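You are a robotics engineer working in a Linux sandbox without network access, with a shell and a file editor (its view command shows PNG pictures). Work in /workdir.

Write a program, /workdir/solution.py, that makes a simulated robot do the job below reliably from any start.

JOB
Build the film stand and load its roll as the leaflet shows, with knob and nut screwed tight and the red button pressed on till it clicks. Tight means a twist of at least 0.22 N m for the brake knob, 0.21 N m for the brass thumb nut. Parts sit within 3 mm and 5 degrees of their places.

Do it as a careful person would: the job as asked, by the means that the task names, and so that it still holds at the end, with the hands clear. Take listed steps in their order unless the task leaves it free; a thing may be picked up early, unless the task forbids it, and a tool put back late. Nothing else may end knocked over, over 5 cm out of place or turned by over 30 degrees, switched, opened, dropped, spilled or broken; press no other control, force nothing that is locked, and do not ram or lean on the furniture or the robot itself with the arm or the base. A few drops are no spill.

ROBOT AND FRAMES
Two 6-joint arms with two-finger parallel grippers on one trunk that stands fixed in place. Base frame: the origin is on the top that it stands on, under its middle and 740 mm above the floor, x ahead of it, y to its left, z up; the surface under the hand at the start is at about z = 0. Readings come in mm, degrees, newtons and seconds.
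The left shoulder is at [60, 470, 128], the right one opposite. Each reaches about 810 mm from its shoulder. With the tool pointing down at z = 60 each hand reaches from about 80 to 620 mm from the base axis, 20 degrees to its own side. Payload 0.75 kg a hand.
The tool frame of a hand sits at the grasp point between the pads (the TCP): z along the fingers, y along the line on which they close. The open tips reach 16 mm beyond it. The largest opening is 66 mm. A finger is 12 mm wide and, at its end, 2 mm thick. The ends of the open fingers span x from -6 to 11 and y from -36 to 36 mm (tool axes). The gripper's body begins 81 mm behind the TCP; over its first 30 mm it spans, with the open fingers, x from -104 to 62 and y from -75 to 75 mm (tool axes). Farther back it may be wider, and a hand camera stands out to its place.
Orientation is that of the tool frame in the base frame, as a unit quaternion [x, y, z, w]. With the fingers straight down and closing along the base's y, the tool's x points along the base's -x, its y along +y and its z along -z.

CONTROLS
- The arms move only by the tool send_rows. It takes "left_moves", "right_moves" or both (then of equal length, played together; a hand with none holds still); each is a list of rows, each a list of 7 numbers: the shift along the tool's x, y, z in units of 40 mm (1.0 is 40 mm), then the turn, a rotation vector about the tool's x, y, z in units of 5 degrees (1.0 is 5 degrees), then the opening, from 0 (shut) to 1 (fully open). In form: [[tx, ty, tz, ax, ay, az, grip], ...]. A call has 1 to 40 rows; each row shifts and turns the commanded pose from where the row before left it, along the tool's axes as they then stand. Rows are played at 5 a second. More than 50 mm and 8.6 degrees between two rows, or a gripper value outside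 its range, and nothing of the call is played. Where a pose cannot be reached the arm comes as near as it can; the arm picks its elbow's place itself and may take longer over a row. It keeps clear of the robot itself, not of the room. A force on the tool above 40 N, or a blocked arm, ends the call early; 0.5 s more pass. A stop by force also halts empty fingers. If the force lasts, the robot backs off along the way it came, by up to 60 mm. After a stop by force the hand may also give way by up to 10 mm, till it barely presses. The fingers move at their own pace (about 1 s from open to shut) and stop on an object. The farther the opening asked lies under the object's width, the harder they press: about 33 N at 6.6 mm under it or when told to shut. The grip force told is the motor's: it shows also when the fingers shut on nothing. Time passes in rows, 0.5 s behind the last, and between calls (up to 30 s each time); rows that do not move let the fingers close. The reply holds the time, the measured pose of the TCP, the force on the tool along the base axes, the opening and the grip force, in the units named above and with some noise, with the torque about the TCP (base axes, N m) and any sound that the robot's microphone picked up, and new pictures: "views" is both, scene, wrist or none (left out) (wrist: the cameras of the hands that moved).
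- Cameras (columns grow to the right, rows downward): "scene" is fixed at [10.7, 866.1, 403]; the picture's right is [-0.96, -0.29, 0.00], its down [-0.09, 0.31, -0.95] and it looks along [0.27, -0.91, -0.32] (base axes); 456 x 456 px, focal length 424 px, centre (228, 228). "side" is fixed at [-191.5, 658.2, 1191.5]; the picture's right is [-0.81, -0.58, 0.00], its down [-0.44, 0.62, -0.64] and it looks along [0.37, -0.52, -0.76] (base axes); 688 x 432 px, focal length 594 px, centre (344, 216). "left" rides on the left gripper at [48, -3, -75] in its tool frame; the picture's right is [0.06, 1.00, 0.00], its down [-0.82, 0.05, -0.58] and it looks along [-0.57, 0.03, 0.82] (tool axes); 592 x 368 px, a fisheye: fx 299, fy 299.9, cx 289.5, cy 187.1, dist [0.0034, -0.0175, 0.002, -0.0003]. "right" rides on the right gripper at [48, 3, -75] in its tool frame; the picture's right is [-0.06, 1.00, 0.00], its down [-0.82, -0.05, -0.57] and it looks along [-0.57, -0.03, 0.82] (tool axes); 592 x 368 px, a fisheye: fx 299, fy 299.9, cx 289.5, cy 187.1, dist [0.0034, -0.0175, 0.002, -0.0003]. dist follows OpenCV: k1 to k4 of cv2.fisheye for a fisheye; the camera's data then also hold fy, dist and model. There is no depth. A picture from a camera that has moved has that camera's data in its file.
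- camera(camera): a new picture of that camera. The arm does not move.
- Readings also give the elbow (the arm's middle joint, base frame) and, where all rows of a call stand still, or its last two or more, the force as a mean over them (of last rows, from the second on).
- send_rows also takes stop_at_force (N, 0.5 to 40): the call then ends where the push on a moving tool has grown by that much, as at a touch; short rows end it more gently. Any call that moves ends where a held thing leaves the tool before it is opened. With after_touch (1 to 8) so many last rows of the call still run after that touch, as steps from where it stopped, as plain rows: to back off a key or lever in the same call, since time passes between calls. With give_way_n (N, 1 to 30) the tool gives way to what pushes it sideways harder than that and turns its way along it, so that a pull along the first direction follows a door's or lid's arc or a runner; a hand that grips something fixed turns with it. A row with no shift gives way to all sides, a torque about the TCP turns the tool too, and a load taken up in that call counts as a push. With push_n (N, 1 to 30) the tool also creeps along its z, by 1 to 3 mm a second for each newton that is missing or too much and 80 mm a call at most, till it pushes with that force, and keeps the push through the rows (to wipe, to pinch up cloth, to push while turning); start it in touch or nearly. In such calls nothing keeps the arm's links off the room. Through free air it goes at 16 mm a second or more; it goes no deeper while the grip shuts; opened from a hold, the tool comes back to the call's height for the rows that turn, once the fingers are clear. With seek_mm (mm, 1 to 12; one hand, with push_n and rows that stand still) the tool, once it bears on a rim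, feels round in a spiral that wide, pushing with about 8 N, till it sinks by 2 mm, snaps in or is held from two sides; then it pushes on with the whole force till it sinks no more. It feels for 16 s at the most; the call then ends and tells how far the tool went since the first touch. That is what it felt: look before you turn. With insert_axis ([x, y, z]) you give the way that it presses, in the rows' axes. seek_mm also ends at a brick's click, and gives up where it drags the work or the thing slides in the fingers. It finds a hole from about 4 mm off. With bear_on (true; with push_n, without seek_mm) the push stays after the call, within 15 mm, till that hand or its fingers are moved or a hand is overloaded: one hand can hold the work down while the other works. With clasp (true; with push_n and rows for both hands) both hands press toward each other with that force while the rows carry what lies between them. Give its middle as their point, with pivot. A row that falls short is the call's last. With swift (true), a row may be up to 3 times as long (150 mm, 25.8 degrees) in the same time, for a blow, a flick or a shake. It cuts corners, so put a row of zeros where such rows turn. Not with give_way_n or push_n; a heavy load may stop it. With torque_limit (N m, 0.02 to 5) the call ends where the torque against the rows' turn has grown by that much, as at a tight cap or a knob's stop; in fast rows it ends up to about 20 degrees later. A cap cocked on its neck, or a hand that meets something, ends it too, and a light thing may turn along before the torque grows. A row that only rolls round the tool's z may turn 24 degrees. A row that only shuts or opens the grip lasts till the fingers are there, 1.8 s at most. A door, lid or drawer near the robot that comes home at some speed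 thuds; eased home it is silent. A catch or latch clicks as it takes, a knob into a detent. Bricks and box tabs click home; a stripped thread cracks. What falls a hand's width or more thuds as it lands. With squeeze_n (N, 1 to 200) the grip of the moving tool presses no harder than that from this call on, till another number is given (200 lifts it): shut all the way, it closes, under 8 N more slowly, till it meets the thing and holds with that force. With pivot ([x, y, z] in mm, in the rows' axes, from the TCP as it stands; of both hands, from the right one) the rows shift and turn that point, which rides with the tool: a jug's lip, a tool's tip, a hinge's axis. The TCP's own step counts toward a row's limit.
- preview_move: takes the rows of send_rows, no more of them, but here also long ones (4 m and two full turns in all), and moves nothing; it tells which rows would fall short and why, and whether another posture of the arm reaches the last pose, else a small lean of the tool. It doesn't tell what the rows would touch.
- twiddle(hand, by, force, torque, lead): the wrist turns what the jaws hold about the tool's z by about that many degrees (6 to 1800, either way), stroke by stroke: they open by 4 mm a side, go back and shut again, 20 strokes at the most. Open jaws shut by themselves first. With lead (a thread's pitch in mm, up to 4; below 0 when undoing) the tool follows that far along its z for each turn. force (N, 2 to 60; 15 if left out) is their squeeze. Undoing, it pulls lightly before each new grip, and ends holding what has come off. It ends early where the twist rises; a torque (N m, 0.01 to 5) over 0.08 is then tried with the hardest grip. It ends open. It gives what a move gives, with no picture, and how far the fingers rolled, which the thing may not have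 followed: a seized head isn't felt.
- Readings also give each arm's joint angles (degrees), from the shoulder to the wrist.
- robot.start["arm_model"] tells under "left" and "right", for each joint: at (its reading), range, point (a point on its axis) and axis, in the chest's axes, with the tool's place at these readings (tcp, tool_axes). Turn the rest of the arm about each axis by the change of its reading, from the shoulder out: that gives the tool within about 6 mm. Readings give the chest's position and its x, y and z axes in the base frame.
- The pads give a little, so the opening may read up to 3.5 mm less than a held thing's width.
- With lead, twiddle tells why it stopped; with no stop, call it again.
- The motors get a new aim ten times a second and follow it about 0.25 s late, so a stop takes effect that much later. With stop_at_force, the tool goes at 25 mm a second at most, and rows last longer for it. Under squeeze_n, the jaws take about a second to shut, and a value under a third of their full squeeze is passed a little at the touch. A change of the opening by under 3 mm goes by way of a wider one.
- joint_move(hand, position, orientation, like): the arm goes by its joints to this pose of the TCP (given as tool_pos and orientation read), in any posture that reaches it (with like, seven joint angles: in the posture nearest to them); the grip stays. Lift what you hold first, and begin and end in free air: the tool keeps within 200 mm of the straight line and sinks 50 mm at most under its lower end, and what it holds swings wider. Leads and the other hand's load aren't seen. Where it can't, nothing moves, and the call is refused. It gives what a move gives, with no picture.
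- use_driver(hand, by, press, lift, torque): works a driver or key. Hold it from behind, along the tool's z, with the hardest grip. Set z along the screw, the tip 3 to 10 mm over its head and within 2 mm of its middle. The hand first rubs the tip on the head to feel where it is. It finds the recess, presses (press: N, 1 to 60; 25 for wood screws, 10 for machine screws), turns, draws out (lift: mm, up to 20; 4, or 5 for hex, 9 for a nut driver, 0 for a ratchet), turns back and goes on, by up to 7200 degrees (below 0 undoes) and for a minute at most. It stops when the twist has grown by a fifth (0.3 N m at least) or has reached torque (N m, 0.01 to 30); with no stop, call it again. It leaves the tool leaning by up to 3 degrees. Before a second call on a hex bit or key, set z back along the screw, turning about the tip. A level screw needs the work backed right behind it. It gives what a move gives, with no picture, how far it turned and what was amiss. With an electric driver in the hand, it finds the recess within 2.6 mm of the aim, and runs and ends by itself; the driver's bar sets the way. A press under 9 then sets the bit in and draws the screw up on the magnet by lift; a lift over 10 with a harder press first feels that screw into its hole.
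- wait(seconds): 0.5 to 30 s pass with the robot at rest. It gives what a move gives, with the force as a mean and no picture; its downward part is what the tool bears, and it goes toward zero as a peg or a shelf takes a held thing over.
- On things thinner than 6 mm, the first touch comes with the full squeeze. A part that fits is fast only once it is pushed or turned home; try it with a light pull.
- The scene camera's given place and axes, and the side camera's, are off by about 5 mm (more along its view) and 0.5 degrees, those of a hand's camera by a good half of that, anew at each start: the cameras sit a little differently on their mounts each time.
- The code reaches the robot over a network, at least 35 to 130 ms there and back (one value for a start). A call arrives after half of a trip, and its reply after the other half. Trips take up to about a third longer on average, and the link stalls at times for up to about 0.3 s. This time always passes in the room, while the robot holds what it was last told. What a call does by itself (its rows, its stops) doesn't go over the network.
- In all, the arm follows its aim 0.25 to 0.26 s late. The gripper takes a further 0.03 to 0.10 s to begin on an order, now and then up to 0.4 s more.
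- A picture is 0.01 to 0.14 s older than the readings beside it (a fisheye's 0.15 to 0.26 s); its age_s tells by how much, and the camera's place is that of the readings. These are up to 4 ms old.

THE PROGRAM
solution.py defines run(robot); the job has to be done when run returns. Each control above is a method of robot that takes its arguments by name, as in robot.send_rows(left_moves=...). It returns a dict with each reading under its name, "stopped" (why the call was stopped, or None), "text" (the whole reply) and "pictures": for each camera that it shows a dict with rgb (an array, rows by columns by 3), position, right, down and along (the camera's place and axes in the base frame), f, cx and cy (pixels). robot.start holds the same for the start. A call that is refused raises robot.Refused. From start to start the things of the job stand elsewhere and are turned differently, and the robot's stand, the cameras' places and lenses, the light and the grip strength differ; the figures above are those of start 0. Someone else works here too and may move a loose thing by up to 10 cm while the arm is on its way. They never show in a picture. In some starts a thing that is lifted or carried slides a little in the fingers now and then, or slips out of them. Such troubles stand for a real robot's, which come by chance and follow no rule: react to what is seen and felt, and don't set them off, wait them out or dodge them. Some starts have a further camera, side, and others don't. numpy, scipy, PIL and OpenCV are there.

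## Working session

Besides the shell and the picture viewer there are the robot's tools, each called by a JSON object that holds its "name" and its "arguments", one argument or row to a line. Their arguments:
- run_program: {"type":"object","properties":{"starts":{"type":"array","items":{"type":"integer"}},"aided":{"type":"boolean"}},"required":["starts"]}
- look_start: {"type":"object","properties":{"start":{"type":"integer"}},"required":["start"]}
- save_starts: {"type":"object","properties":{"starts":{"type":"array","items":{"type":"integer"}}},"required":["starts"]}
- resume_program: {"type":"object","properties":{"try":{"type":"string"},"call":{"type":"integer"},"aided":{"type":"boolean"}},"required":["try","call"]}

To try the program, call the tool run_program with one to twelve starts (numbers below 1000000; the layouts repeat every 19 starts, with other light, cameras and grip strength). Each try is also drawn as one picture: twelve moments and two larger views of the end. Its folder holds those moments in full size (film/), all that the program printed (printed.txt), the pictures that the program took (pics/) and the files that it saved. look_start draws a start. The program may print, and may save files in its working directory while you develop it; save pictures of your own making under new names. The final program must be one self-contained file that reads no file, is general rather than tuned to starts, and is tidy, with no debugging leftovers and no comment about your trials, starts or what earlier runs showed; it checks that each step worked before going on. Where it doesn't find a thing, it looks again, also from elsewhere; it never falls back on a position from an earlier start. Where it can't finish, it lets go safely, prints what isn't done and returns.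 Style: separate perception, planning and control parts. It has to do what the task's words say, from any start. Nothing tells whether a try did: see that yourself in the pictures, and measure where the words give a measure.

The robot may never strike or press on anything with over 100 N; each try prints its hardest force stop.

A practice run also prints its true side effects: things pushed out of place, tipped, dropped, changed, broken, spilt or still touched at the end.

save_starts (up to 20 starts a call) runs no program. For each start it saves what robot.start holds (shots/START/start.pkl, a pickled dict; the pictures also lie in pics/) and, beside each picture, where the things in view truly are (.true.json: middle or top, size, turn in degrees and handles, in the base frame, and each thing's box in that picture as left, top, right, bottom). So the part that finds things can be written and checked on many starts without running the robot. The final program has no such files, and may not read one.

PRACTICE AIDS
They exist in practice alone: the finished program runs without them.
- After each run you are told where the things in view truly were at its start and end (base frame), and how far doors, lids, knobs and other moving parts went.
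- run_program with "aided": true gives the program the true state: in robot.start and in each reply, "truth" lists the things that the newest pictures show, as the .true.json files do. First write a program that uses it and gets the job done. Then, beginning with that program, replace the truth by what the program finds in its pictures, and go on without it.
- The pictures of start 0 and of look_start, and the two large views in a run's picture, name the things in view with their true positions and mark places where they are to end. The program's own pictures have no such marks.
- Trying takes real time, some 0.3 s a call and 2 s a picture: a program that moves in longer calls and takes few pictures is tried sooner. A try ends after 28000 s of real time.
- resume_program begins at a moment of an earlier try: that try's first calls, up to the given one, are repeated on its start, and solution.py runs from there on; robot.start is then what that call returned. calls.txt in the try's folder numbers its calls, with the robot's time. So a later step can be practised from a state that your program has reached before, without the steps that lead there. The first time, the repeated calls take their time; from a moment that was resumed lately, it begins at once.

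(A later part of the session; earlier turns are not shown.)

```bash
cd /workdir && ls -la . src dev && cat src/a_geometry.py src/b_models.py
```

```text
.:
total 52
drwxr-xr-x  9 agent agent 4096 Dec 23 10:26 .
drwxr-xr-x 22 root  root  4096 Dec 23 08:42 ..
drwxr-xr-x  2 agent agent 4096 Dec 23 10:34 dev
-rw-r--r--  1 agent agent  926 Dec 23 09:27 kin0.py
drwxr-xr-x  2 agent agent 4096 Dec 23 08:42 pics
drwxr-xr-x 15 agent agent 4096 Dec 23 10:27 runs
drwxr-xr-x 21 agent agent 4096 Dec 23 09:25 shots
-rw-r--r--  1 agent agent 5499 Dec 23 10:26 solution.py
drwxr-xr-x  2 agent agent 4096 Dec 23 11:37 src
drwxr-xr-x  3 agent agent 4096 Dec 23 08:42 start0
drwxr-xr-x  2 agent agent 4096 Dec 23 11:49 tmp
-rw-r--r--  1 agent agent  475 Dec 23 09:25 tools_m.py

dev:
total 28
drwxr-xr-x 2 agent agent 4096 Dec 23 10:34 .
drwxr-xr-x 9 agent agent 4096 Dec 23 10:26 ..
-rw-r--r-- 1 agent agent 1331 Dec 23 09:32 cam.py
-rw-r--r-- 1 agent agent 1689 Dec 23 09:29 exp_common.py
-rw-r--r-- 1 agent agent 2175 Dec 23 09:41 fit0.py
-rw-r--r-- 1 agent agent 1671 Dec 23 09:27 kin.py
-rw-r--r-- 1 agent agent 2679 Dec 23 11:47 lib.py

src:
total 64
drwxr-xr-x 2 agent agent  4096 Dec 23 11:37 .
drwxr-xr-x 9 agent agent  4096 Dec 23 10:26 ..
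-rw-r--r-- 1 agent agent  3061 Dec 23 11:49 a_geometry.py
-rw-r--r-- 1 agent agent 18086 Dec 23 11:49 b_models.py
-rw-r--r-- 1 agent agent 13822 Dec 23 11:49 c_percept.py
-rw-r--r-- 1 agent agent 12566 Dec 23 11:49 d_scene.py
"""Build the film stand and load its roll, in the order of the leaflet.

The file has five parts: geometry, models of the things, perception, planning and control,
followed by the job itself. Lengths are in mm and angles in degrees. A pose is a 4 x 4 matrix.
"""
import copy
import functools
import itertools
from dataclasses import dataclass, field

import cv2
import numpy as np
from scipy.spatial.transform import Rotation

HANDS = ("left", "right")
UP = np.array([0.0, 0.0, 1.0])


class Trouble(Exception):
    """A step did not work out."""


# ======================================================================================
# Geometry
# ======================================================================================

def unit(v):
    v = np.asarray(v, float)
    return v / np.maximum(np.linalg.norm(v, axis=-1, keepdims=True), 1e-9)


def cross(a, b):
    """The cross product along the last axis; quicker than numpy's for small arrays."""
    a, b = np.asarray(a), np.asarray(b)
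    return a[..., [1, 2, 0]] * b[..., [2, 0, 1]] - a[..., [2, 0, 1]] * b[..., [1, 2, 0]]


def turn(vector):
    """Rotation matrix of a rotation vector."""
    return cv2.Rodrigues(np.radians(np.asarray(vector, float)))[0]


def turn_vector(matrix):
    return Rotation.from_matrix(matrix).as_rotvec(degrees=True)


def about_y(angle):
    c, s = np.cos(np.radians(angle)), np.sin(np.radians(angle))
    return np.array([[c, 0, s], [0, 1, 0], [-s, 0, c]])


def about_z(angle):
    c, s = np.cos(np.radians(angle)), np.sin(np.radians(angle))
    return np.array([[c, -s, 0], [s, c, 0], [0, 0, 1]])


def angle_between(a, b):
    return float(np.degrees(np.arccos(np.clip(unit(a) @ unit(b), -1, 1))))


def swing(a, b):
    """The least rotation that takes direction a to direction b."""
    axis = cross(a, b)
    if np.linalg.norm(axis) < 1e-9:
        axis = cross(a, [0.6, 0.8, 0.1])
    return turn(unit(axis) * angle_between(a, b))


def pose(position=(0, 0, 0), rotation=None):
    result = np.eye(4)
    result[:3, 3] = position
    if rotation is not None:
        result[:3, :3] = rotation
    return result


def invert(p):
    return pose(-p[:3, :3].T @ p[:3, 3], p[:3, :3].T)


def apply(p, points):
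    return np.asarray(points, float) @ p[:3, :3].T + p[:3, 3]


def shifted(p, vector):
    """The pose moved along the base axes."""
    return pose(vector) @ p


def raised(p, height):
    return shifted(p, UP * height)


def step(six):
    """Pose of a shift and a rotation vector."""
    return pose(six[:3], turn(six[3:]))


def difference(a, b):
    """Shift and rotation vector that lead from pose a to pose b, in the axes of a."""
    d = invert(a) @ b
    return np.r_[d[:3, 3], turn_vector(d[:3, :3])]


def between(a, b, share):
    return a @ step(difference(a, b) * share)


def distance(a, b):
    return float(np.linalg.norm(a[:3, 3] - b[:3, 3]))


def turned_about(p, point, rotation):
    """The pose turned about a point, both given in the base frame."""
    return pose(point, rotation) @ pose(-np.asarray(point, float)) @ p


# ======================================================================================
# Models: solids, the parts, the stand, the arm and its gripper
# ======================================================================================

@dataclass
class Outline:
    """Points on the edges of a solid. On its silhouette, tangent x sight line points inward."""
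    points: np.ndarray
    tangents: np.ndarray
    silhouette: np.ndarray

    def __len__(self):
        return len(self.points)

    def __getitem__(self, keep):
        return Outline(self.points[keep], self.tangents[keep], self.silhouette[keep])

    def moved(self, p):
        return Outline(apply(p, self.points), self.tangents @ p[:3, :3].T, self.silhouette)

    @staticmethod
    def join(outlines):
        return Outline(*(np.concatenate([getattr(o, name) for o in outlines])
                         for name in ("points", "tangents", "silhouette")))


def visible_edges(points, tangents, first, second, convex, eye):
    """Those edge points that show from the eye, given the normals of the two faces at each."""
    sight = eye - points
    facing_first, facing_second = (first * sight).sum(1) > 0, (second * sight).sum(1) > 0
    silhouette = facing_first != facing_second
    keep = (facing_first & facing_second) | (silhouette & convex)
    side = np.where((cross(sight, tangents) * (first + second)).sum(1) > 0, -1, 1)
    return Outline(points, tangents * side[:, None], silhouette)[keep]


def spread(start, end, spacing):
    """Evenly spaced points on a line, and its direction at each."""
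    start, end = np.asarray(start, float), np.asarray(end, float)
    count = max(1, round(np.linalg.norm(end - start) / spacing))
    shares = (np.arange(count) + 0.5) / count
    return start + shares[:, None] * (end - start), np.tile(unit(end - start), (count, 1))


class Lathe:
    """A turned solid, given by its (radius, height) profile from the bottom up the outside.

    Radii beyond `lobed_from` are those of a six-lobed star with grooves `groove` deep.
    """

    def __init__(self, profile, at=(0, 0), groove=0.0, lobed_from=np.inf, spacing=2.5):
        self.at = np.array([*at, 0.0])
        self.spacing, self.groove, self.lobed_from = spacing, groove, lobed_from
        corners = np.array(profile, float)
        runs = unit(np.roll(corners, -1, 0) - corners)
        self.walls = [(a, b) for a, b in zip(corners, np.roll(corners, -1, 0))
                      if b[1] > a[1] and min(a[0], b[0]) > 0]
        self.slabs = np.array([(a[1], b[1], min(a[0], b[0]), max(a[0], b[0])) for a, b in self.walls])
        rings = [self._ring(corner, before, after)
                 for corner, before, after in zip(corners, np.roll(runs, 1, 0), runs)
                 if corner[0] > 0 and before @ after < 0.97]
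        self.rings = [np.concatenate(column) for column in zip(*rings)]
        self.mantles = [self._mantle(a, b) for a, b in self.walls if b[1] - a[1] > 2.5]

    def _rim(self, radius, angles):
        """Points and outward normals of the cross-section with that (greatest) radius."""
        depth = self.groove if radius > self.lobed_from else 0.0
        reach, slope = radius - depth * (1 - np.cos(6 * angles)) / 2, -3 * depth * np.sin(6 * angles)
        outward = np.c_[np.cos(angles), np.sin(angles), 0 * angles]
        around = cross(UP, outward)
        return outward * reach[:, None], unit(outward * reach[:, None] - around * slope[:, None])

    def _ring(self, corner, before, after):
        count = max(12, round(2 * np.pi * corner[0] / self.spacing))
        points, outward = self._rim(corner[0], np.arange(count) * 2 * np.pi / count)
        first, second = (outward * run[1] - UP * run[0] for run in (before, after))
        convex = np.full(count, before[0] * after[1] - before[1] * after[0] > 0)
        return points + UP * corner[1], cross(UP, outward), first, second, convex

    def _mantle(self, low, high):
        angles = np.radians(np.arange(0, 361, 2.0))
        (bottom, outward), (top, _) = self._rim(low[0], angles), self._rim(high[0], angles)
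        count = round((high[1] - low[1]) / self.spacing)
        normals = outward * (high[1] - low[1]) - UP * (high[0] - low[0])
        return bottom + UP * low[1], top + UP * high[1], normals, (np.arange(count)[:, None] + 0.5) / count

    def outline(self, eye):
        eye = eye - self.at
        pieces = [visible_edges(*self.rings, eye)]
        for low, high, normals, shares in self.mantles:
            facing = (normals * (eye - low)).sum(1)
            for k in np.flatnonzero(facing[:-1] * facing[1:] < 0):
                rise = high[k] - low[k]
                pieces.append(Outline(low[k] + shares * rise, np.sign(facing[k]) * unit(rise) + 0 * shares,
                                      np.ones(len(shares), bool)))
        return Outline.join(pieces).moved(pose(self.at))

    def hides(self, points, eye, margin):
        """Which points lie behind the solid, grown by the margin, as seen from the eye."""
        start, sight = points - self.at, eye - points
        low, high, inner, outer = self.slabs.T
        radius = outer if margin > 0 else inner - self.groove * (inner > self.lobed_from)
        climb = np.where(abs(sight[:, 2:]) < 1e-9, 1e-9, sight[:, 2:])
        ends = (low - margin - start[:, 2:]) / climb, (high + margin - start[:, 2:]) / climb
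        enter, leave = np.maximum(np.minimum(*ends), 0), np.minimum(np.maximum(*ends), 1)
        nearest = -(start * sight)[:, :2].sum(1) / np.maximum((sight[:, :2] ** 2).sum(1), 1e-9)
        share = np.clip(nearest[:, None], enter, np.maximum(enter, leave))
        off_axis = np.hypot(start[:, :1] + share * sight[:, :1], start[:, 1:2] + share * sight[:, 1:2])
        return ((leave > enter) & (off_axis < radius + margin)).any(1)

    def gap(self, points):
        """Distance of points from the solid; its bores count as filled."""
        local = points - self.at
        low, high, _, outer = self.slabs.T
        sideways = np.hypot(local[..., :1], local[..., 1:2]) - outer
        lengthwise = np.maximum(low - local[..., 2:], local[..., 2:] - high)
        outside = np.hypot(np.maximum(sideways, 0), np.maximum(lengthwise, 0))
        return (outside + np.minimum(np.maximum(sideways, lengthwise), 0)).min(-1)

    def skin(self):
        """Points that cover the outer walls."""
        angles = np.radians(np.arange(0, 360, 15.0))
        levels = [corner for a, b in self.walls for corner in np.linspace(a, b, 2 + int((b[1] - a[1]) / 8))]
        return np.concatenate([self._rim(r, angles)[0] + UP * z for r, z in levels]) + self.at


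class Block:
    """A box between two corners, with round holes (x, y, radius) through it from the top."""

    def __init__(self, low, high, holes=(), spacing=2.5):
        self.middle, self.half = (np.add(low, high)) / 2, np.subtract(high, low) / 2
        self.spacing, pieces, axes = spacing, [], np.eye(3)
        for k, (s, t) in itertools.product(range(3), itertools.product((-1, 1), repeat=2)):
            first, second = s * axes[k - 1], t * axes[k - 2]
            middle = self.middle + (first + second) * self.half
            points, tangents = spread(middle - axes[k] * self.half, middle + axes[k] * self.half, spacing)
            pieces.append((points, tangents, points * 0 + first, points * 0 + second))
        angles = np.radians(np.arange(0, 360, 22.5))
        outward = np.c_[np.cos(angles), np.sin(angles), 0 * angles]
        for (x, y, radius), s in itertools.product(holes, (-1, 1)):
            points = outward * radius + [x, y, self.middle[2] + s * self.half[2]]
            pieces.append((points, cross(UP, outward), outward * 0 + s * UP, outward * 0 + s * UP))
        self.edges = [np.concatenate(column) for column in zip(*pieces)]

    def outline(self, eye):
        return visible_edges(*self.edges, True, eye)

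    def hides(self, points, eye, margin):
        start, sight = points - self.middle, eye - points
        sight = np.where(abs(sight) < 1e-9, 1e-9, sight)
        ends = (-self.half - margin - start) / sight, (self.half + margin - start) / sight
        return np.minimum(np.maximum(*ends).min(1), 1) > np.maximum(np.minimum(*ends).max(1), 0)

    def gap(self, points):
        beyond = abs(points - self.middle) - self.half
        return np.linalg.norm(np.maximum(beyond, 0), axis=-1) + np.minimum(beyond.max(-1), 0)

    def skin(self):
        return self.edges[0][::2]


class Slab(Block):
    """A flat block that is known by the border of its top; where its sides look like the top, by the far border."""

    def __init__(self, low, high, spacing, sides_alike):
        super().__init__(low, high, spacing=spacing)
        self.sides_alike = sides_alike

    def outline(self, eye):
        edges = super().outline(eye)
        on_top = edges.points[:, 2] > self.middle[2] + self.half[2] - 1e-6
        edges = edges[on_top & (edges.silhouette | (not self.sides_alike))]
        return Outline(edges.points, edges.tangents, np.ones(len(edges), bool))

    def hides(self, points, eye, margin):
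        return super().hides(points, eye, margin) & (margin > 0)


@dataclass(frozen=True)
class Colour:
    """Mean and spread of log red over green, log blue over green and log brightness.

    Colours are measured against the grey of the board.
    """
    mean: tuple
    spread: tuple

    def likeness(self, tints):
        off = (tints - np.float32(self.mean)) / np.float32(self.spread)
        return 1 / (1 + ((off * off).sum(-1) / 6) ** 3)


@dataclass
class Body:
    """A solid at a pose."""
    solid: object
    pose: np.ndarray
    colour: Colour = None

    def moved(self, p):
        return Body(self.solid, p @ self.pose, self.colour)

    def outline(self, eye):
        local_eye = apply(invert(self.pose), eye)
        edges = self.solid.outline(local_eye)
        edges = edges[~self.solid.hides(edges.points, local_eye, -0.3)]
        backed = self.solid.hides(edges.points, 2 * edges.points - local_eye, -0.3)
        return Outline(edges.points, edges.tangents, edges.silhouette & ~backed).moved(self.pose)

    def hides(self, points, eye, margin):
        back = invert(self.pose)
        return self.solid.hides(apply(back, points), apply(back, eye), margin)

    def gap(self, points):
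        return self.solid.gap(apply(invert(self.pose), points))

    def skin(self):
        return apply(self.pose, self.solid.skin())


def tube(bore, outer, height):
    return Lathe([(bore, 0), (outer, 0), (outer, height), (bore, height)])


def rod(at, shoulder, top):
    """A rod on the plate: 8 mm thick at its end, and 14 mm thick up to its shoulder if it has one."""
    foot = [(7, PLATE_TOP), (7, shoulder - 1), (6, shoulder), (4, shoulder)] if shoulder else [(4, PLATE_TOP)]
    return Lathe([(0, PLATE_TOP), *foot, (4, top - 1), (3, top), (0, top)], at=at)


# The stand's frame lies on the table under the middle of its plate; x points away from the robot.
BOARD_TOP, PLATE_TOP = 12.0, 26.0
GREY = Colour((0.0, 0.0, 0.0), (0.035, 0.045, 0.4))
GREEN = Colour((-0.47, -0.28, -0.45), (0.11, 0.11, 0.4))
BOARD = Slab((-170, -330, 0), (130, 330, BOARD_TOP), 8, sides_alike=False)
PLATE = Slab((-59.7, -94.7, BOARD_TOP), (59.7, 94.7, PLATE_TOP), 4, sides_alike=True)
SPINDLE = rod((0, 40), None, 151.2)
POST = rod((0, -40), 133, 151.2)
STUD = rod((-40, -75), 52.5, 61.5)
PEG = Lathe([(0, BOARD_TOP), (6, BOARD_TOP), (6, 26), (0, 26)], at=(60, 170))
WHITE = Colour((0.05, -0.07, 0.5), (0.07, 0.08, 0.4))
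LEAFLET = Slab((0, -210, -80), (300, 210, 0), 10, sides_alike=False)
LEAFLET_BEHIND_STAND = pose((145, 0, 5), about_y(-60))
MAST = Lathe([(0, 0), (62, 0), (62, 45), (45, 45), (45, 700), (0, 700)])


@dataclass(eq=False)
class Part:
    """A part in its own frame: z runs up from its underside, as it is to sit on the stand."""
    name: str
    solid: object
    colour: Colour
    place: tuple            # where the frame's origin belongs, in the stand's frame
    band: tuple             # the heights between which the pads take it
    width: float            # its width there
    reversible: bool = False
    period: float = 0.0     # it looks alike after this turn about z; 0 for any turn
    torque: float = 0.0     # the twist at which it is tight, in N m, if it is screwed on

    def skin(self):
        return self.solid.skin()

    @property
    def height(self):
        return self.skin[:, 2].max()

    @property
    def radius(self):
        return np.linalg.norm(self.skin[:, :2], axis=1).max()

    @property
    def to_middle(self):
        return pose(UP * self.height / 2)

    def at(self, where):
        return Body(self.solid, where, self.colour)

    def middle(self, where):
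        return apply(where, UP * self.height / 2)


ORANGE = Colour((0.85, -0.9, -0.2), (0.15, 0.3, 0.4))
DISC = Part("brake disc", tube(4.5, 22, 8), Colour((0.58, -0.32, -0.5), (0.07, 0.09, 0.5)),
            (0, 40, 26), (0, 8), 44, reversible=True)
COLLAR = Part("collar", tube(7.5, 12, 16), Colour((0.05, -0.07, 0.25), (0.06, 0.07, 0.5)),
              (0, -40, 26), (0, 16), 24, reversible=True)
LOWER_PLUG = Part("lower core plug",
                  Lathe([(4.5, 0), (28, 0), (28, 8), (18.7, 8), (18.7, 19), (15.5, 23), (4.5, 23)]),
                  Colour((0.01, 0.02, -1.15), (0.07, 0.07, 0.25)), (0, 40, 34), (8, 19), 37.4)
ROLL = Part("film roll",
            Lathe([(19, 0), (22, 0), (22, 2.4), (28.8, 2.4), (28.8, 77.6), (22, 77.6), (22, 80), (19, 80)]),
            Colour((0.06, -0.04, 0.2), (0.07, 0.08, 0.4)), (0, 40, 42), (3, 77), 57.6, reversible=True)
UPPER_PLUG = Part("upper core plug",
                  Lathe([(4.4, 0), (15.5, 0), (18.7, 4), (18.7, 15), (28, 15), (28, 25), (4.4, 25)]),
                  ORANGE, (0, 40, 107), (15, 25), 56)
ROLLER = Part("guide roller", tube(7.5, 14, 88), Colour((-0.3, 0.88, -0.7), (0.18, 0.2, 0.45)),
              (0, -40, 42), (0, 88), 28, reversible=True)
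BAR = Part("bridge bar", Block((-14, -58, 0), (14, 58, 10), holes=[(0, 40, 4.6), (0, -40, 4.6)]),
           Colour((0.06, -0.03, 0.2), (0.07, 0.08, 0.7)), (0, 0, 133), (0, 10), 28, reversible=True, period=180)
KNOB = Part("brake knob",
            Lathe([(4.2, 0), (9, 0), (9, 8), (22.3, 8), (22.3, 22), (0, 22)], groove=4, lobed_from=15),
            ORANGE, (0, 40, 143), (8, 22), 37, period=60, torque=0.22)
NUT = Part("brass thumb nut", Lathe([(4.2, 0), (8, 0), (8, 5), (14.7, 5), (14.7, 16), (4.2, 16)]),
           Colour((0.33, -0.95, -0.6), (0.1, 0.2, 0.55)), (0, -40, 143), (5, 16), 29.4, torque=0.21)
BUTTON = Part("red button", Lathe([(4, 0), (11, 0), (11, 14), (8, 15.5), (4, 16.6), (0, 17)]),
              Colour((1.35, -0.11, -0.7), (0.2, 0.1, 0.45)), (-40, -75, 52.5), (0, 14), 22)
PARTS = (DISC, COLLAR, LOWER_PLUG, ROLL, UPPER_PLUG, ROLLER, BAR, KNOB, NUT, BUTTON)


class Arm:
    """The kinematics of one arm. Joint angles are counted as those of the right arm."""
    UPPER_ARM, FOREARM, HAND = np.array([59.55, 0, 300]), 300.0, 199.7
    LOW, HIGH = np.array([-170, -100, 16, -165, -100, -168]), np.array([170, 68, 165, 165, 122, 168])

    def __init__(self, hand, start):
        self.hand = hand
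        self.shoulder = np.add(start["chest position"], start["arm_model"][hand]["point"][1]).round()
        self.signs = np.array([-1, 1, 1, -1, 1, -1]) if hand == "left" else np.ones(6)

    def joints_of(self, reading):
        return np.delete(reading[f"{self.hand}_joint angles"], 2) * self.signs

    def as_read(self, joints):
        return np.insert(joints * self.signs, 2, 0).tolist()

    def links(self, q):
        """Poses of the upper arm, the forearm, the wrist and the tool."""
        upper = pose(self.shoulder, about_z(q[0]) @ about_y(q[1]))
        fore = upper @ pose(self.UPPER_ARM, about_y(q[2]))
        wrist = fore @ pose(UP * self.FOREARM, about_z(q[3]) @ about_y(q[4]))
        return upper, fore, wrist, wrist @ pose(UP * self.HAND, about_z(q[5]))

    def forward(self, q):
        return self.links(q)[3]

    def inverse(self, tool):
        """Joint angles for a tool pose, elbow up; None if it is out of reach."""
        wrist = tool[:3, 3] - tool[:3, 2] * self.HAND - self.shoulder
        a, b = np.linalg.norm(self.UPPER_ARM), self.FOREARM
        cosine = (wrist @ wrist - a * a - b * b) / (2 * a * b)
        if abs(cosine) > 1:
            return None
        bend, crank = np.arccos(cosine), np.arctan2(self.UPPER_ARM[0], self.UPPER_ARM[2])
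        lean = np.arctan2(np.hypot(*wrist[:2]), wrist[2]) - np.arctan2(b * np.sin(bend), a + b * cosine)
        q = np.degrees([np.arctan2(wrist[1], wrist[0]), lean - crank, bend + crank])
        m = (about_z(q[0]) @ about_y(q[1] + q[2])).T @ tool[:3, :3]
        return np.r_[q, np.degrees([np.arctan2(m[1, 2], m[0, 2]), np.arccos(np.clip(m[2, 2], -1, 1)),
                                    np.arctan2(m[2, 1], -m[2, 0])])]

    def allows(self, q):
        return q is not None and bool(((q > self.LOW) & (q < self.HIGH)).all())

    def weight_torques(self, q):
        """Torque of the arm's own weight about each joint, in N m."""
        upper, fore, wrist, tool = self.links(q)
        masses = [(1, 0.8, apply(upper, (20, 0, 206))), (2, 0.32, apply(fore, (0, 0, 105))),
                  (3, 0.41, apply(fore, (0, 0, 251))), (4, 0.12, apply(wrist, (0, 0, 45))),
                  (5, 0.6, apply(tool, (-12, 0, -90)))]
        joints = [(upper, UP), (upper, upper[:3, 1]), (fore, fore[:3, 1]),
                  (wrist, fore[:3, 2]), (wrist, wrist[:3, 1]), (wrist, tool[:3, 2])]
        torques = np.zeros(6)
        for j, (link, axis) in enumerate(joints):
            x, y, _ = sum(mass * (centre - link[:3, 3]) for carrier, mass, centre in masses if carrier >= j)
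            torques[j] = 9.81e-3 * (x * axis[1] - y * axis[0])
        return torques


# The gripper in its tool frame. A finger's y is counted outward from its pad.
FULL_OPENING = 66.0
FINGER_BORDER = np.array([(-26.9, 7.5, -52.7), (-1.4, 0.33, 16.9), (11.15, 0.35, 16.85),
                          (9.5, 1.73, 14.2), (20.0, 25.45, -39.1)])
```

```bash
cd /workdir && cat src/c_percept.py
```

```text
# ======================================================================================
# Perception
# ======================================================================================

class Lens:
    """The fisheye of a hand camera."""
    FIELD = 61.0

    def __init__(self, picture):
        self.focal = np.array([picture["f"], picture["fy"]], float)
        self.centre = np.array([picture["cx"], picture["cy"]], float)
        self.dist = np.array(picture["dist"], float)
        self.size = np.array(picture["rgb"].shape[1::-1])
        columns, rows = np.meshgrid(np.arange(self.size[0]), np.arange(self.size[1]))
        self.sight = self.rays(np.dstack([columns, rows]))
        self.field = self.sight[..., 2] > np.cos(np.radians(self.FIELD))

    def _stretch(self, angle):
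        a, k = angle * angle, self.dist
        return 1 + a * (k[0] + a * (k[1] + a * (k[2] + a * k[3])))

    def pixels(self, points):
        off_axis = np.maximum(np.hypot(points[..., 0], points[..., 1]), 1e-9)
        angle = np.minimum(np.arctan2(off_axis, points[..., 2]), 1.6)
        return points[..., :2] * (angle * self._stretch(angle) / off_axis)[..., None] * self.focal + self.centre

    def rays(self, pixels):
        flat = (np.asarray(pixels, float) - self.centre) / self.focal
        radius = np.maximum(np.hypot(flat[..., 0], flat[..., 1]), 1e-9)
        angle = radius
        for _ in range(6):
            angle = radius / self._stretch(angle)
        return np.concatenate([flat * (np.sin(angle) / radius)[..., None], np.cos(angle)[..., None]], -1)


def tints_of(colours):
    """Colours as log red over green, log blue over green and log brightness."""
    logs = np.log(colours + np.float32(0.08))
    return logs @ np.float32([[1, 0, 1 / 3], [-1, -1, 1 / 3], [0, 1, 1 / 3]])


class View:
    """A picture, balanced so that the board is white, and the camera's pose for it."""
    CONTRAST = np.float32([[1 / 3, 1 / 3, 1 / 3], [0.9, -0.9, 0], [0.45, 0.45, -0.9]]).T

    def __init__(self, lens, rgb, grey, camera_pose, blind):
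        self.lens, self.rgb, self.pose, self.blind = lens, rgb, camera_pose, blind
        self.balance(grey)

    def balance(self, grey):
        self.colours = cv2.GaussianBlur(self.rgb.astype(np.float32), (0, 0), 0.7) / np.float32(grey)
        slopes = (self.colours[::4, 2::4] - self.colours[::4, :-2:4]) @ self.CONTRAST / 2
        self.grain = float(np.median(np.linalg.norm(slopes, axis=-1)))

    @property
    def eye(self):
        return self.pose[:3, 3]

    def pixels(self, points):
        return self.lens.pixels((points - self.eye) @ self.pose[:3, :3])

    def rays(self, pixels):
        return self.lens.rays(pixels) @ self.pose[:3, :3].T

    def shows(self, pixels):
        spots = pixels.round().astype(int)
        held_in = np.clip(spots, 2, self.lens.size - 3)
        return (spots == held_in).all(-1) & ~self.blind[held_in[..., 1], held_in[..., 0]]

    def without(self, bodies):
        """The view with the silhouettes of known bodies blanked out."""
        mask = np.uint8(self.blind)
        for body in bodies:
            edges = body.outline(self.eye)
            edges = edges[edges.silhouette & self.shows(self.pixels(edges.points))]
            ends = [self.pixels(edges.points + k * body.solid.spacing / 2 * edges.tangents) for k in (-1, 1)]
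            cv2.polylines(mask, list(np.stack(ends, 1).round().astype(np.int32)), False, 1, 4)
        view = copy.copy(self)
        view.blind = mask > 0
        return view

    def sample(self, pixels):
        pixels = pixels.astype(np.float32)
        return cv2.remap(self.colours, pixels[..., 0], pixels[..., 1], cv2.INTER_LINEAR,
                         borderMode=cv2.BORDER_REPLICATE)

    def edges_across(self, pixels, normals, reach, colour, silhouette):
        """Offsets and weights of the picture's edges along lines through the pixels.

        On a silhouette, an edge counts the more the better its inner side shows the colour.
        """
        offsets = np.arange(-reach - 3, reach + 4)
        lines = pixels[:, None] + normals[:, None] * offsets[:, None]
        aside = 1.3 * normals[:, None, ::-1] * [1, -1]
        before, middle, after = (self.sample(lines + k * aside) for k in (-1, 0, 1))
        profile = (before + middle + after) / 3
        slope = np.linalg.norm((profile[:, 3:-1] - profile[:, 1:-3]) @ self.CONTRAST, axis=-1) / 2
        askew = np.linalg.norm((after - before)[:, 3:-3] @ self.CONTRAST, axis=-1) / 2.6
        low, peak, high = slope[:, :-2], slope[:, 1:-1], slope[:, 2:]
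        strength = np.maximum(peak - askew - self.grain, 0) / (profile[:, 3:-3].mean(-1) + 0.4)
        weights = strength / (strength + 0.012) * ((peak >= low) & (peak > high)) * self.shows(lines[:, 3:-3])
        if colour:
            like = colour.likeness(tints_of(profile))
            fitting = like[:, 6:] * (1 - 0.6 * like[:, :-6])
            weights *= np.where(silhouette[:, None], 0.12 + 0.88 * fitting, 0.7)
        return offsets[3:-3] + np.clip(0.5 * (low - high) / np.minimum(low - 2 * peak + high, -1e-9), -1, 1), weights


@dataclass
class Fit:
    """Where the edges put a frame, how sure that is, and how well the edges agree."""
    pose: np.ndarray
    covariance: np.ndarray
    support: float
    count: int


def edge_matches(body, view, frame, reach, screens, inner_edges):
    """For the body's visible outline: how it moves across itself with the frame, and the edges near it."""
    edges = body.outline(view.eye)
    if not inner_edges:
        edges = edges[edges.silhouette]
    edges = edges[view.shows(view.pixels(edges.points))]
    for screen in screens:
        edges = edges[~screen.hides(edges.points, view.eye, 1.0)]
    if not len(edges):
        return None
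    pixels = view.pixels(edges.points)
    slopes = np.stack([view.pixels(edges.points + 0.1 * axis) - pixels for axis in frame[:3, :3].T], -1) * 10
    along = unit(np.einsum("nij,nj->ni", slopes, edges.tangents @ frame[:3, :3]))
    normals = along[:, ::-1] * [1, -1]
    shift = np.einsum("ni,nij->nj", normals, slopes)
    motion = np.c_[shift, np.radians(cross(apply(invert(frame), edges.points), shift))]
    return (motion, edges.silhouette, *view.edges_across(pixels, normals, reach, body.colour, edges.silhouette))


def fit_edges(bodies, views, frame, covariance, first_blur, screens=()):
    """Move the bodies, as one with the frame, onto the edges in the views.

    The covariance is that of the frame's pose before, in its own axes. Edges are first matched
    loosely (first_blur, in pixels), then ever more closely. Screens stay put and hide what is behind.
    """
    blurs, last_blur = [first_blur], 0.8 if len(views) == 1 else 1.3
    while blurs[-1] > last_blur:
        blurs.append(max(0.45 * blurs[-1], last_blur))
    prior, current = np.linalg.inv(covariance), frame
    for blur in blurs:
        moved = [body.moved(current @ invert(frame)) for body in bodies]
        matches = [edge_matches(body, view, current, int(2 * blur + 2), [*screens, *moved[:k], *moved[k + 1:]], blur < 3)
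                   for view in views for k, body in enumerate(moved)]
        if not any(matches):
            return Fit(frame, covariance, 0.0, 0)
        motion, silhouette, offsets, weights = (np.concatenate(column) for column in zip(*filter(None, matches)))
        so_far, change = difference(frame, current), np.zeros(6)
        for _ in range(8):
            near = weights * np.exp(-0.5 * ((offsets - (motion @ change)[:, None]) / blur) ** 2)
            total = near.sum(1)
            weighted = motion.T / (total + 0.15) / (1.7 * blur) ** 2
            information = prior + (weighted * total) @ motion
            change = np.linalg.solve(information, weighted @ (near * offsets).sum(1) - prior @ so_far)
        current = current @ step(change)
    support = np.average(np.minimum(near.max(1) / 0.5, 1), weights=np.where(silhouette, 1, 0.35))
    return Fit(current, np.linalg.inv(information), float(support), len(motion))


def spreads(*values):
    """Covariance of independent errors."""
    return np.diag(np.square(np.concatenate([np.atleast_1d(v) for v in values]).astype(float)))


class Strip:
    """Some straight edges, all of them silhouettes."""

    def __init__(self, lines):
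        points, tangents = (np.concatenate(column) for column in zip(*(spread(a, b, 2.0) for a, b in lines)))
        self.edges = Outline(points, tangents, np.ones(len(points), bool))

    def outline(self, _eye):
        return self.edges

    def hides(self, points, _eye, _margin):
        return np.zeros(len(points), bool)


class HandCamera:
    """A hand camera: its lens, its pose on the tool and what the fingers hide of its picture."""
    FINGER_COLOUR = Colour((0.03, -0.04, -1.0), (0.1, 0.1, 0.25))

    def __init__(self, hand, start):
        picture = start["pictures"][hand]
        self.lens = Lens(picture)
        axes = Rotation.from_matrix(np.transpose([picture["right"], picture["down"], picture["along"]]))
        self.mount = invert(read_pose(start, hand)) @ pose(picture["position"], axes.as_matrix())
        self.grey = np.array([0.86, 1.0, 1.1]) * np.median(picture["rgb"][..., 1])

    def find_mount(self, rgb, opening):
        """Correct the camera's pose on the tool by where the fingers show."""
        lines = []
        for side in (-1, 1):
            back, heel, tip, outer, knuckle = FINGER_BORDER * [1, side, 1] + [0, side * opening / 2, 0]
            for a, b, first, last in ((back, heel, 0.15, 0.97), (heel, tip, 0.1, 0.9), (outer, knuckle, 0.03, 0.6)):
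                lines.append((a + (b - a) * first, a + (b - a) * last)[::-side])
        fingers = Body(Strip(lines), np.eye(4), self.FINGER_COLOUR)
        view = View(self.lens, rgb, self.grey, self.mount, ~self.lens.field)
        fits = []
        for shift in itertools.product((-3.5, 0, 3.5), (-2.5, 2.5), (-4, 4)):
            start = pose(shift)
            fits.append(fit_edges([fingers.moved(start)], [view], start, spreads([3] * 3, [0.25] * 3), 8))
        best = max(fits, key=lambda fit: fit.support)
        if best.support > 0.6:
            self.mount = invert(best.pose) @ self.mount
        return best.support

    def blind_spots(self, opening):
        mask = np.uint8(~self.lens.field)
        width, height = self.lens.size
        border = np.array([(-34, 9, -72), *FINGER_BORDER[1:4], (18.5, 22.5, -32), (24, 45, -36)])
        for side in (-1, 1):
            corners = border * [1, side, 1] + [0, side * opening / 2, 0]
            points = np.concatenate([np.linspace(a, b, 6) for a, b in zip(corners, corners[1:])])
            line = self.lens.pixels(apply(invert(self.mount), points))
            far = width / 2 + side * width
            polygon = np.vstack([line, (far, line[-1, 1]), (far, 2 * height), (line[0, 0], 2 * height)])
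            cv2.fillPoly(mask, [polygon.round().astype(np.int32)], 1)
        return cv2.dilate(mask, np.ones((7, 7), np.uint8)) > 0

    def view(self, rgb, tool, opening):
        return View(self.lens, rgb, self.grey, tool @ self.mount, self.blind_spots(opening))


def read_pose(reading, hand):
    return pose(reading[f"{hand}_tool_pos"], Rotation.from_quat(reading[f"{hand}_orientation"]).as_matrix())


class Calibration:
    """Where a hand truly is for given readings of its motors: a Kalman filter fed by pictures.

    Its state: shift of the arm (3), joint offsets (6), bending under weight (2), tilt of the
    camera (3) and an error of the tool's pose that holds only near the present posture (6).
    """
    LOCAL = spreads([0.9] * 3, [0.15] * 3)

    def __init__(self, arm):
        self.arm, self.state, self.posture = arm, np.zeros(20), None
        self.state[9:11] = 0.05, 0.1
        self.covariance = spreads([8, 8, 2], [1.5, 1.5, 1.5, 2.5, 2.5, 2.5], [0.12, 0.25], [0.35] * 3, [0] * 6)

    def _bending(self, joints, x):
        return x[3:9] + np.r_[0, x[9:11], 0, 0, 0] * self.arm.weight_torques(joints)

    @staticmethod
    def _at_tool(x):
        return step(x[14:] + np.r_[0, 0, 0, x[11:14]])

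    def true_pose(self, joints, x=None):
        x = self.state if x is None else x
        return shifted(self.arm.forward(joints + self._bending(joints, x)), x[:3]) @ self._at_tool(x)

    def joints_for(self, tool):
        """The readings at which the tool truly has that pose; None if it is out of reach."""
        bent = self.arm.inverse(shifted(tool @ invert(self._at_tool(self.state)), -self.state[:3]))
        return None if bent is None else bent - self._bending(bent, self.state)

    def predict(self, joints):
        """The true pose at new readings, and its covariance in the tool's axes."""
        moved = np.inf if self.posture is None else np.linalg.norm((joints - self.posture) * [1, 1, 1, 0.5, 0.5, 0.3])
        self.posture, kept = joints, np.exp(-moved / 25)
        fading = np.r_[np.ones(14), np.full(6, kept)]
        self.state, self.covariance = self.state * fading, self.covariance * np.outer(fading, fading)
        self.covariance[14:, 14:] += (1 - kept ** 2) * self.LOCAL
        tool = self.true_pose(joints)
        self.slopes = np.transpose([difference(tool, self.true_pose(joints, self.state + 0.01 * e)) * 100
                                    for e in np.eye(20)])
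        self.expected = tool, self.slopes @ self.covariance @ self.slopes.T + spreads([0.25] * 3, [0.06] * 3)
        return self.expected

    def correct(self, tool, covariance):
        """Take in the pose that a picture gave, starting from the last prediction."""
        expected, before = self.expected
        gain = self.covariance @ self.slopes.T @ np.linalg.inv(before)
        self.state = self.state + gain @ difference(expected, tool)
        self.covariance = self.covariance - gain @ (before - covariance) @ gain.T
```

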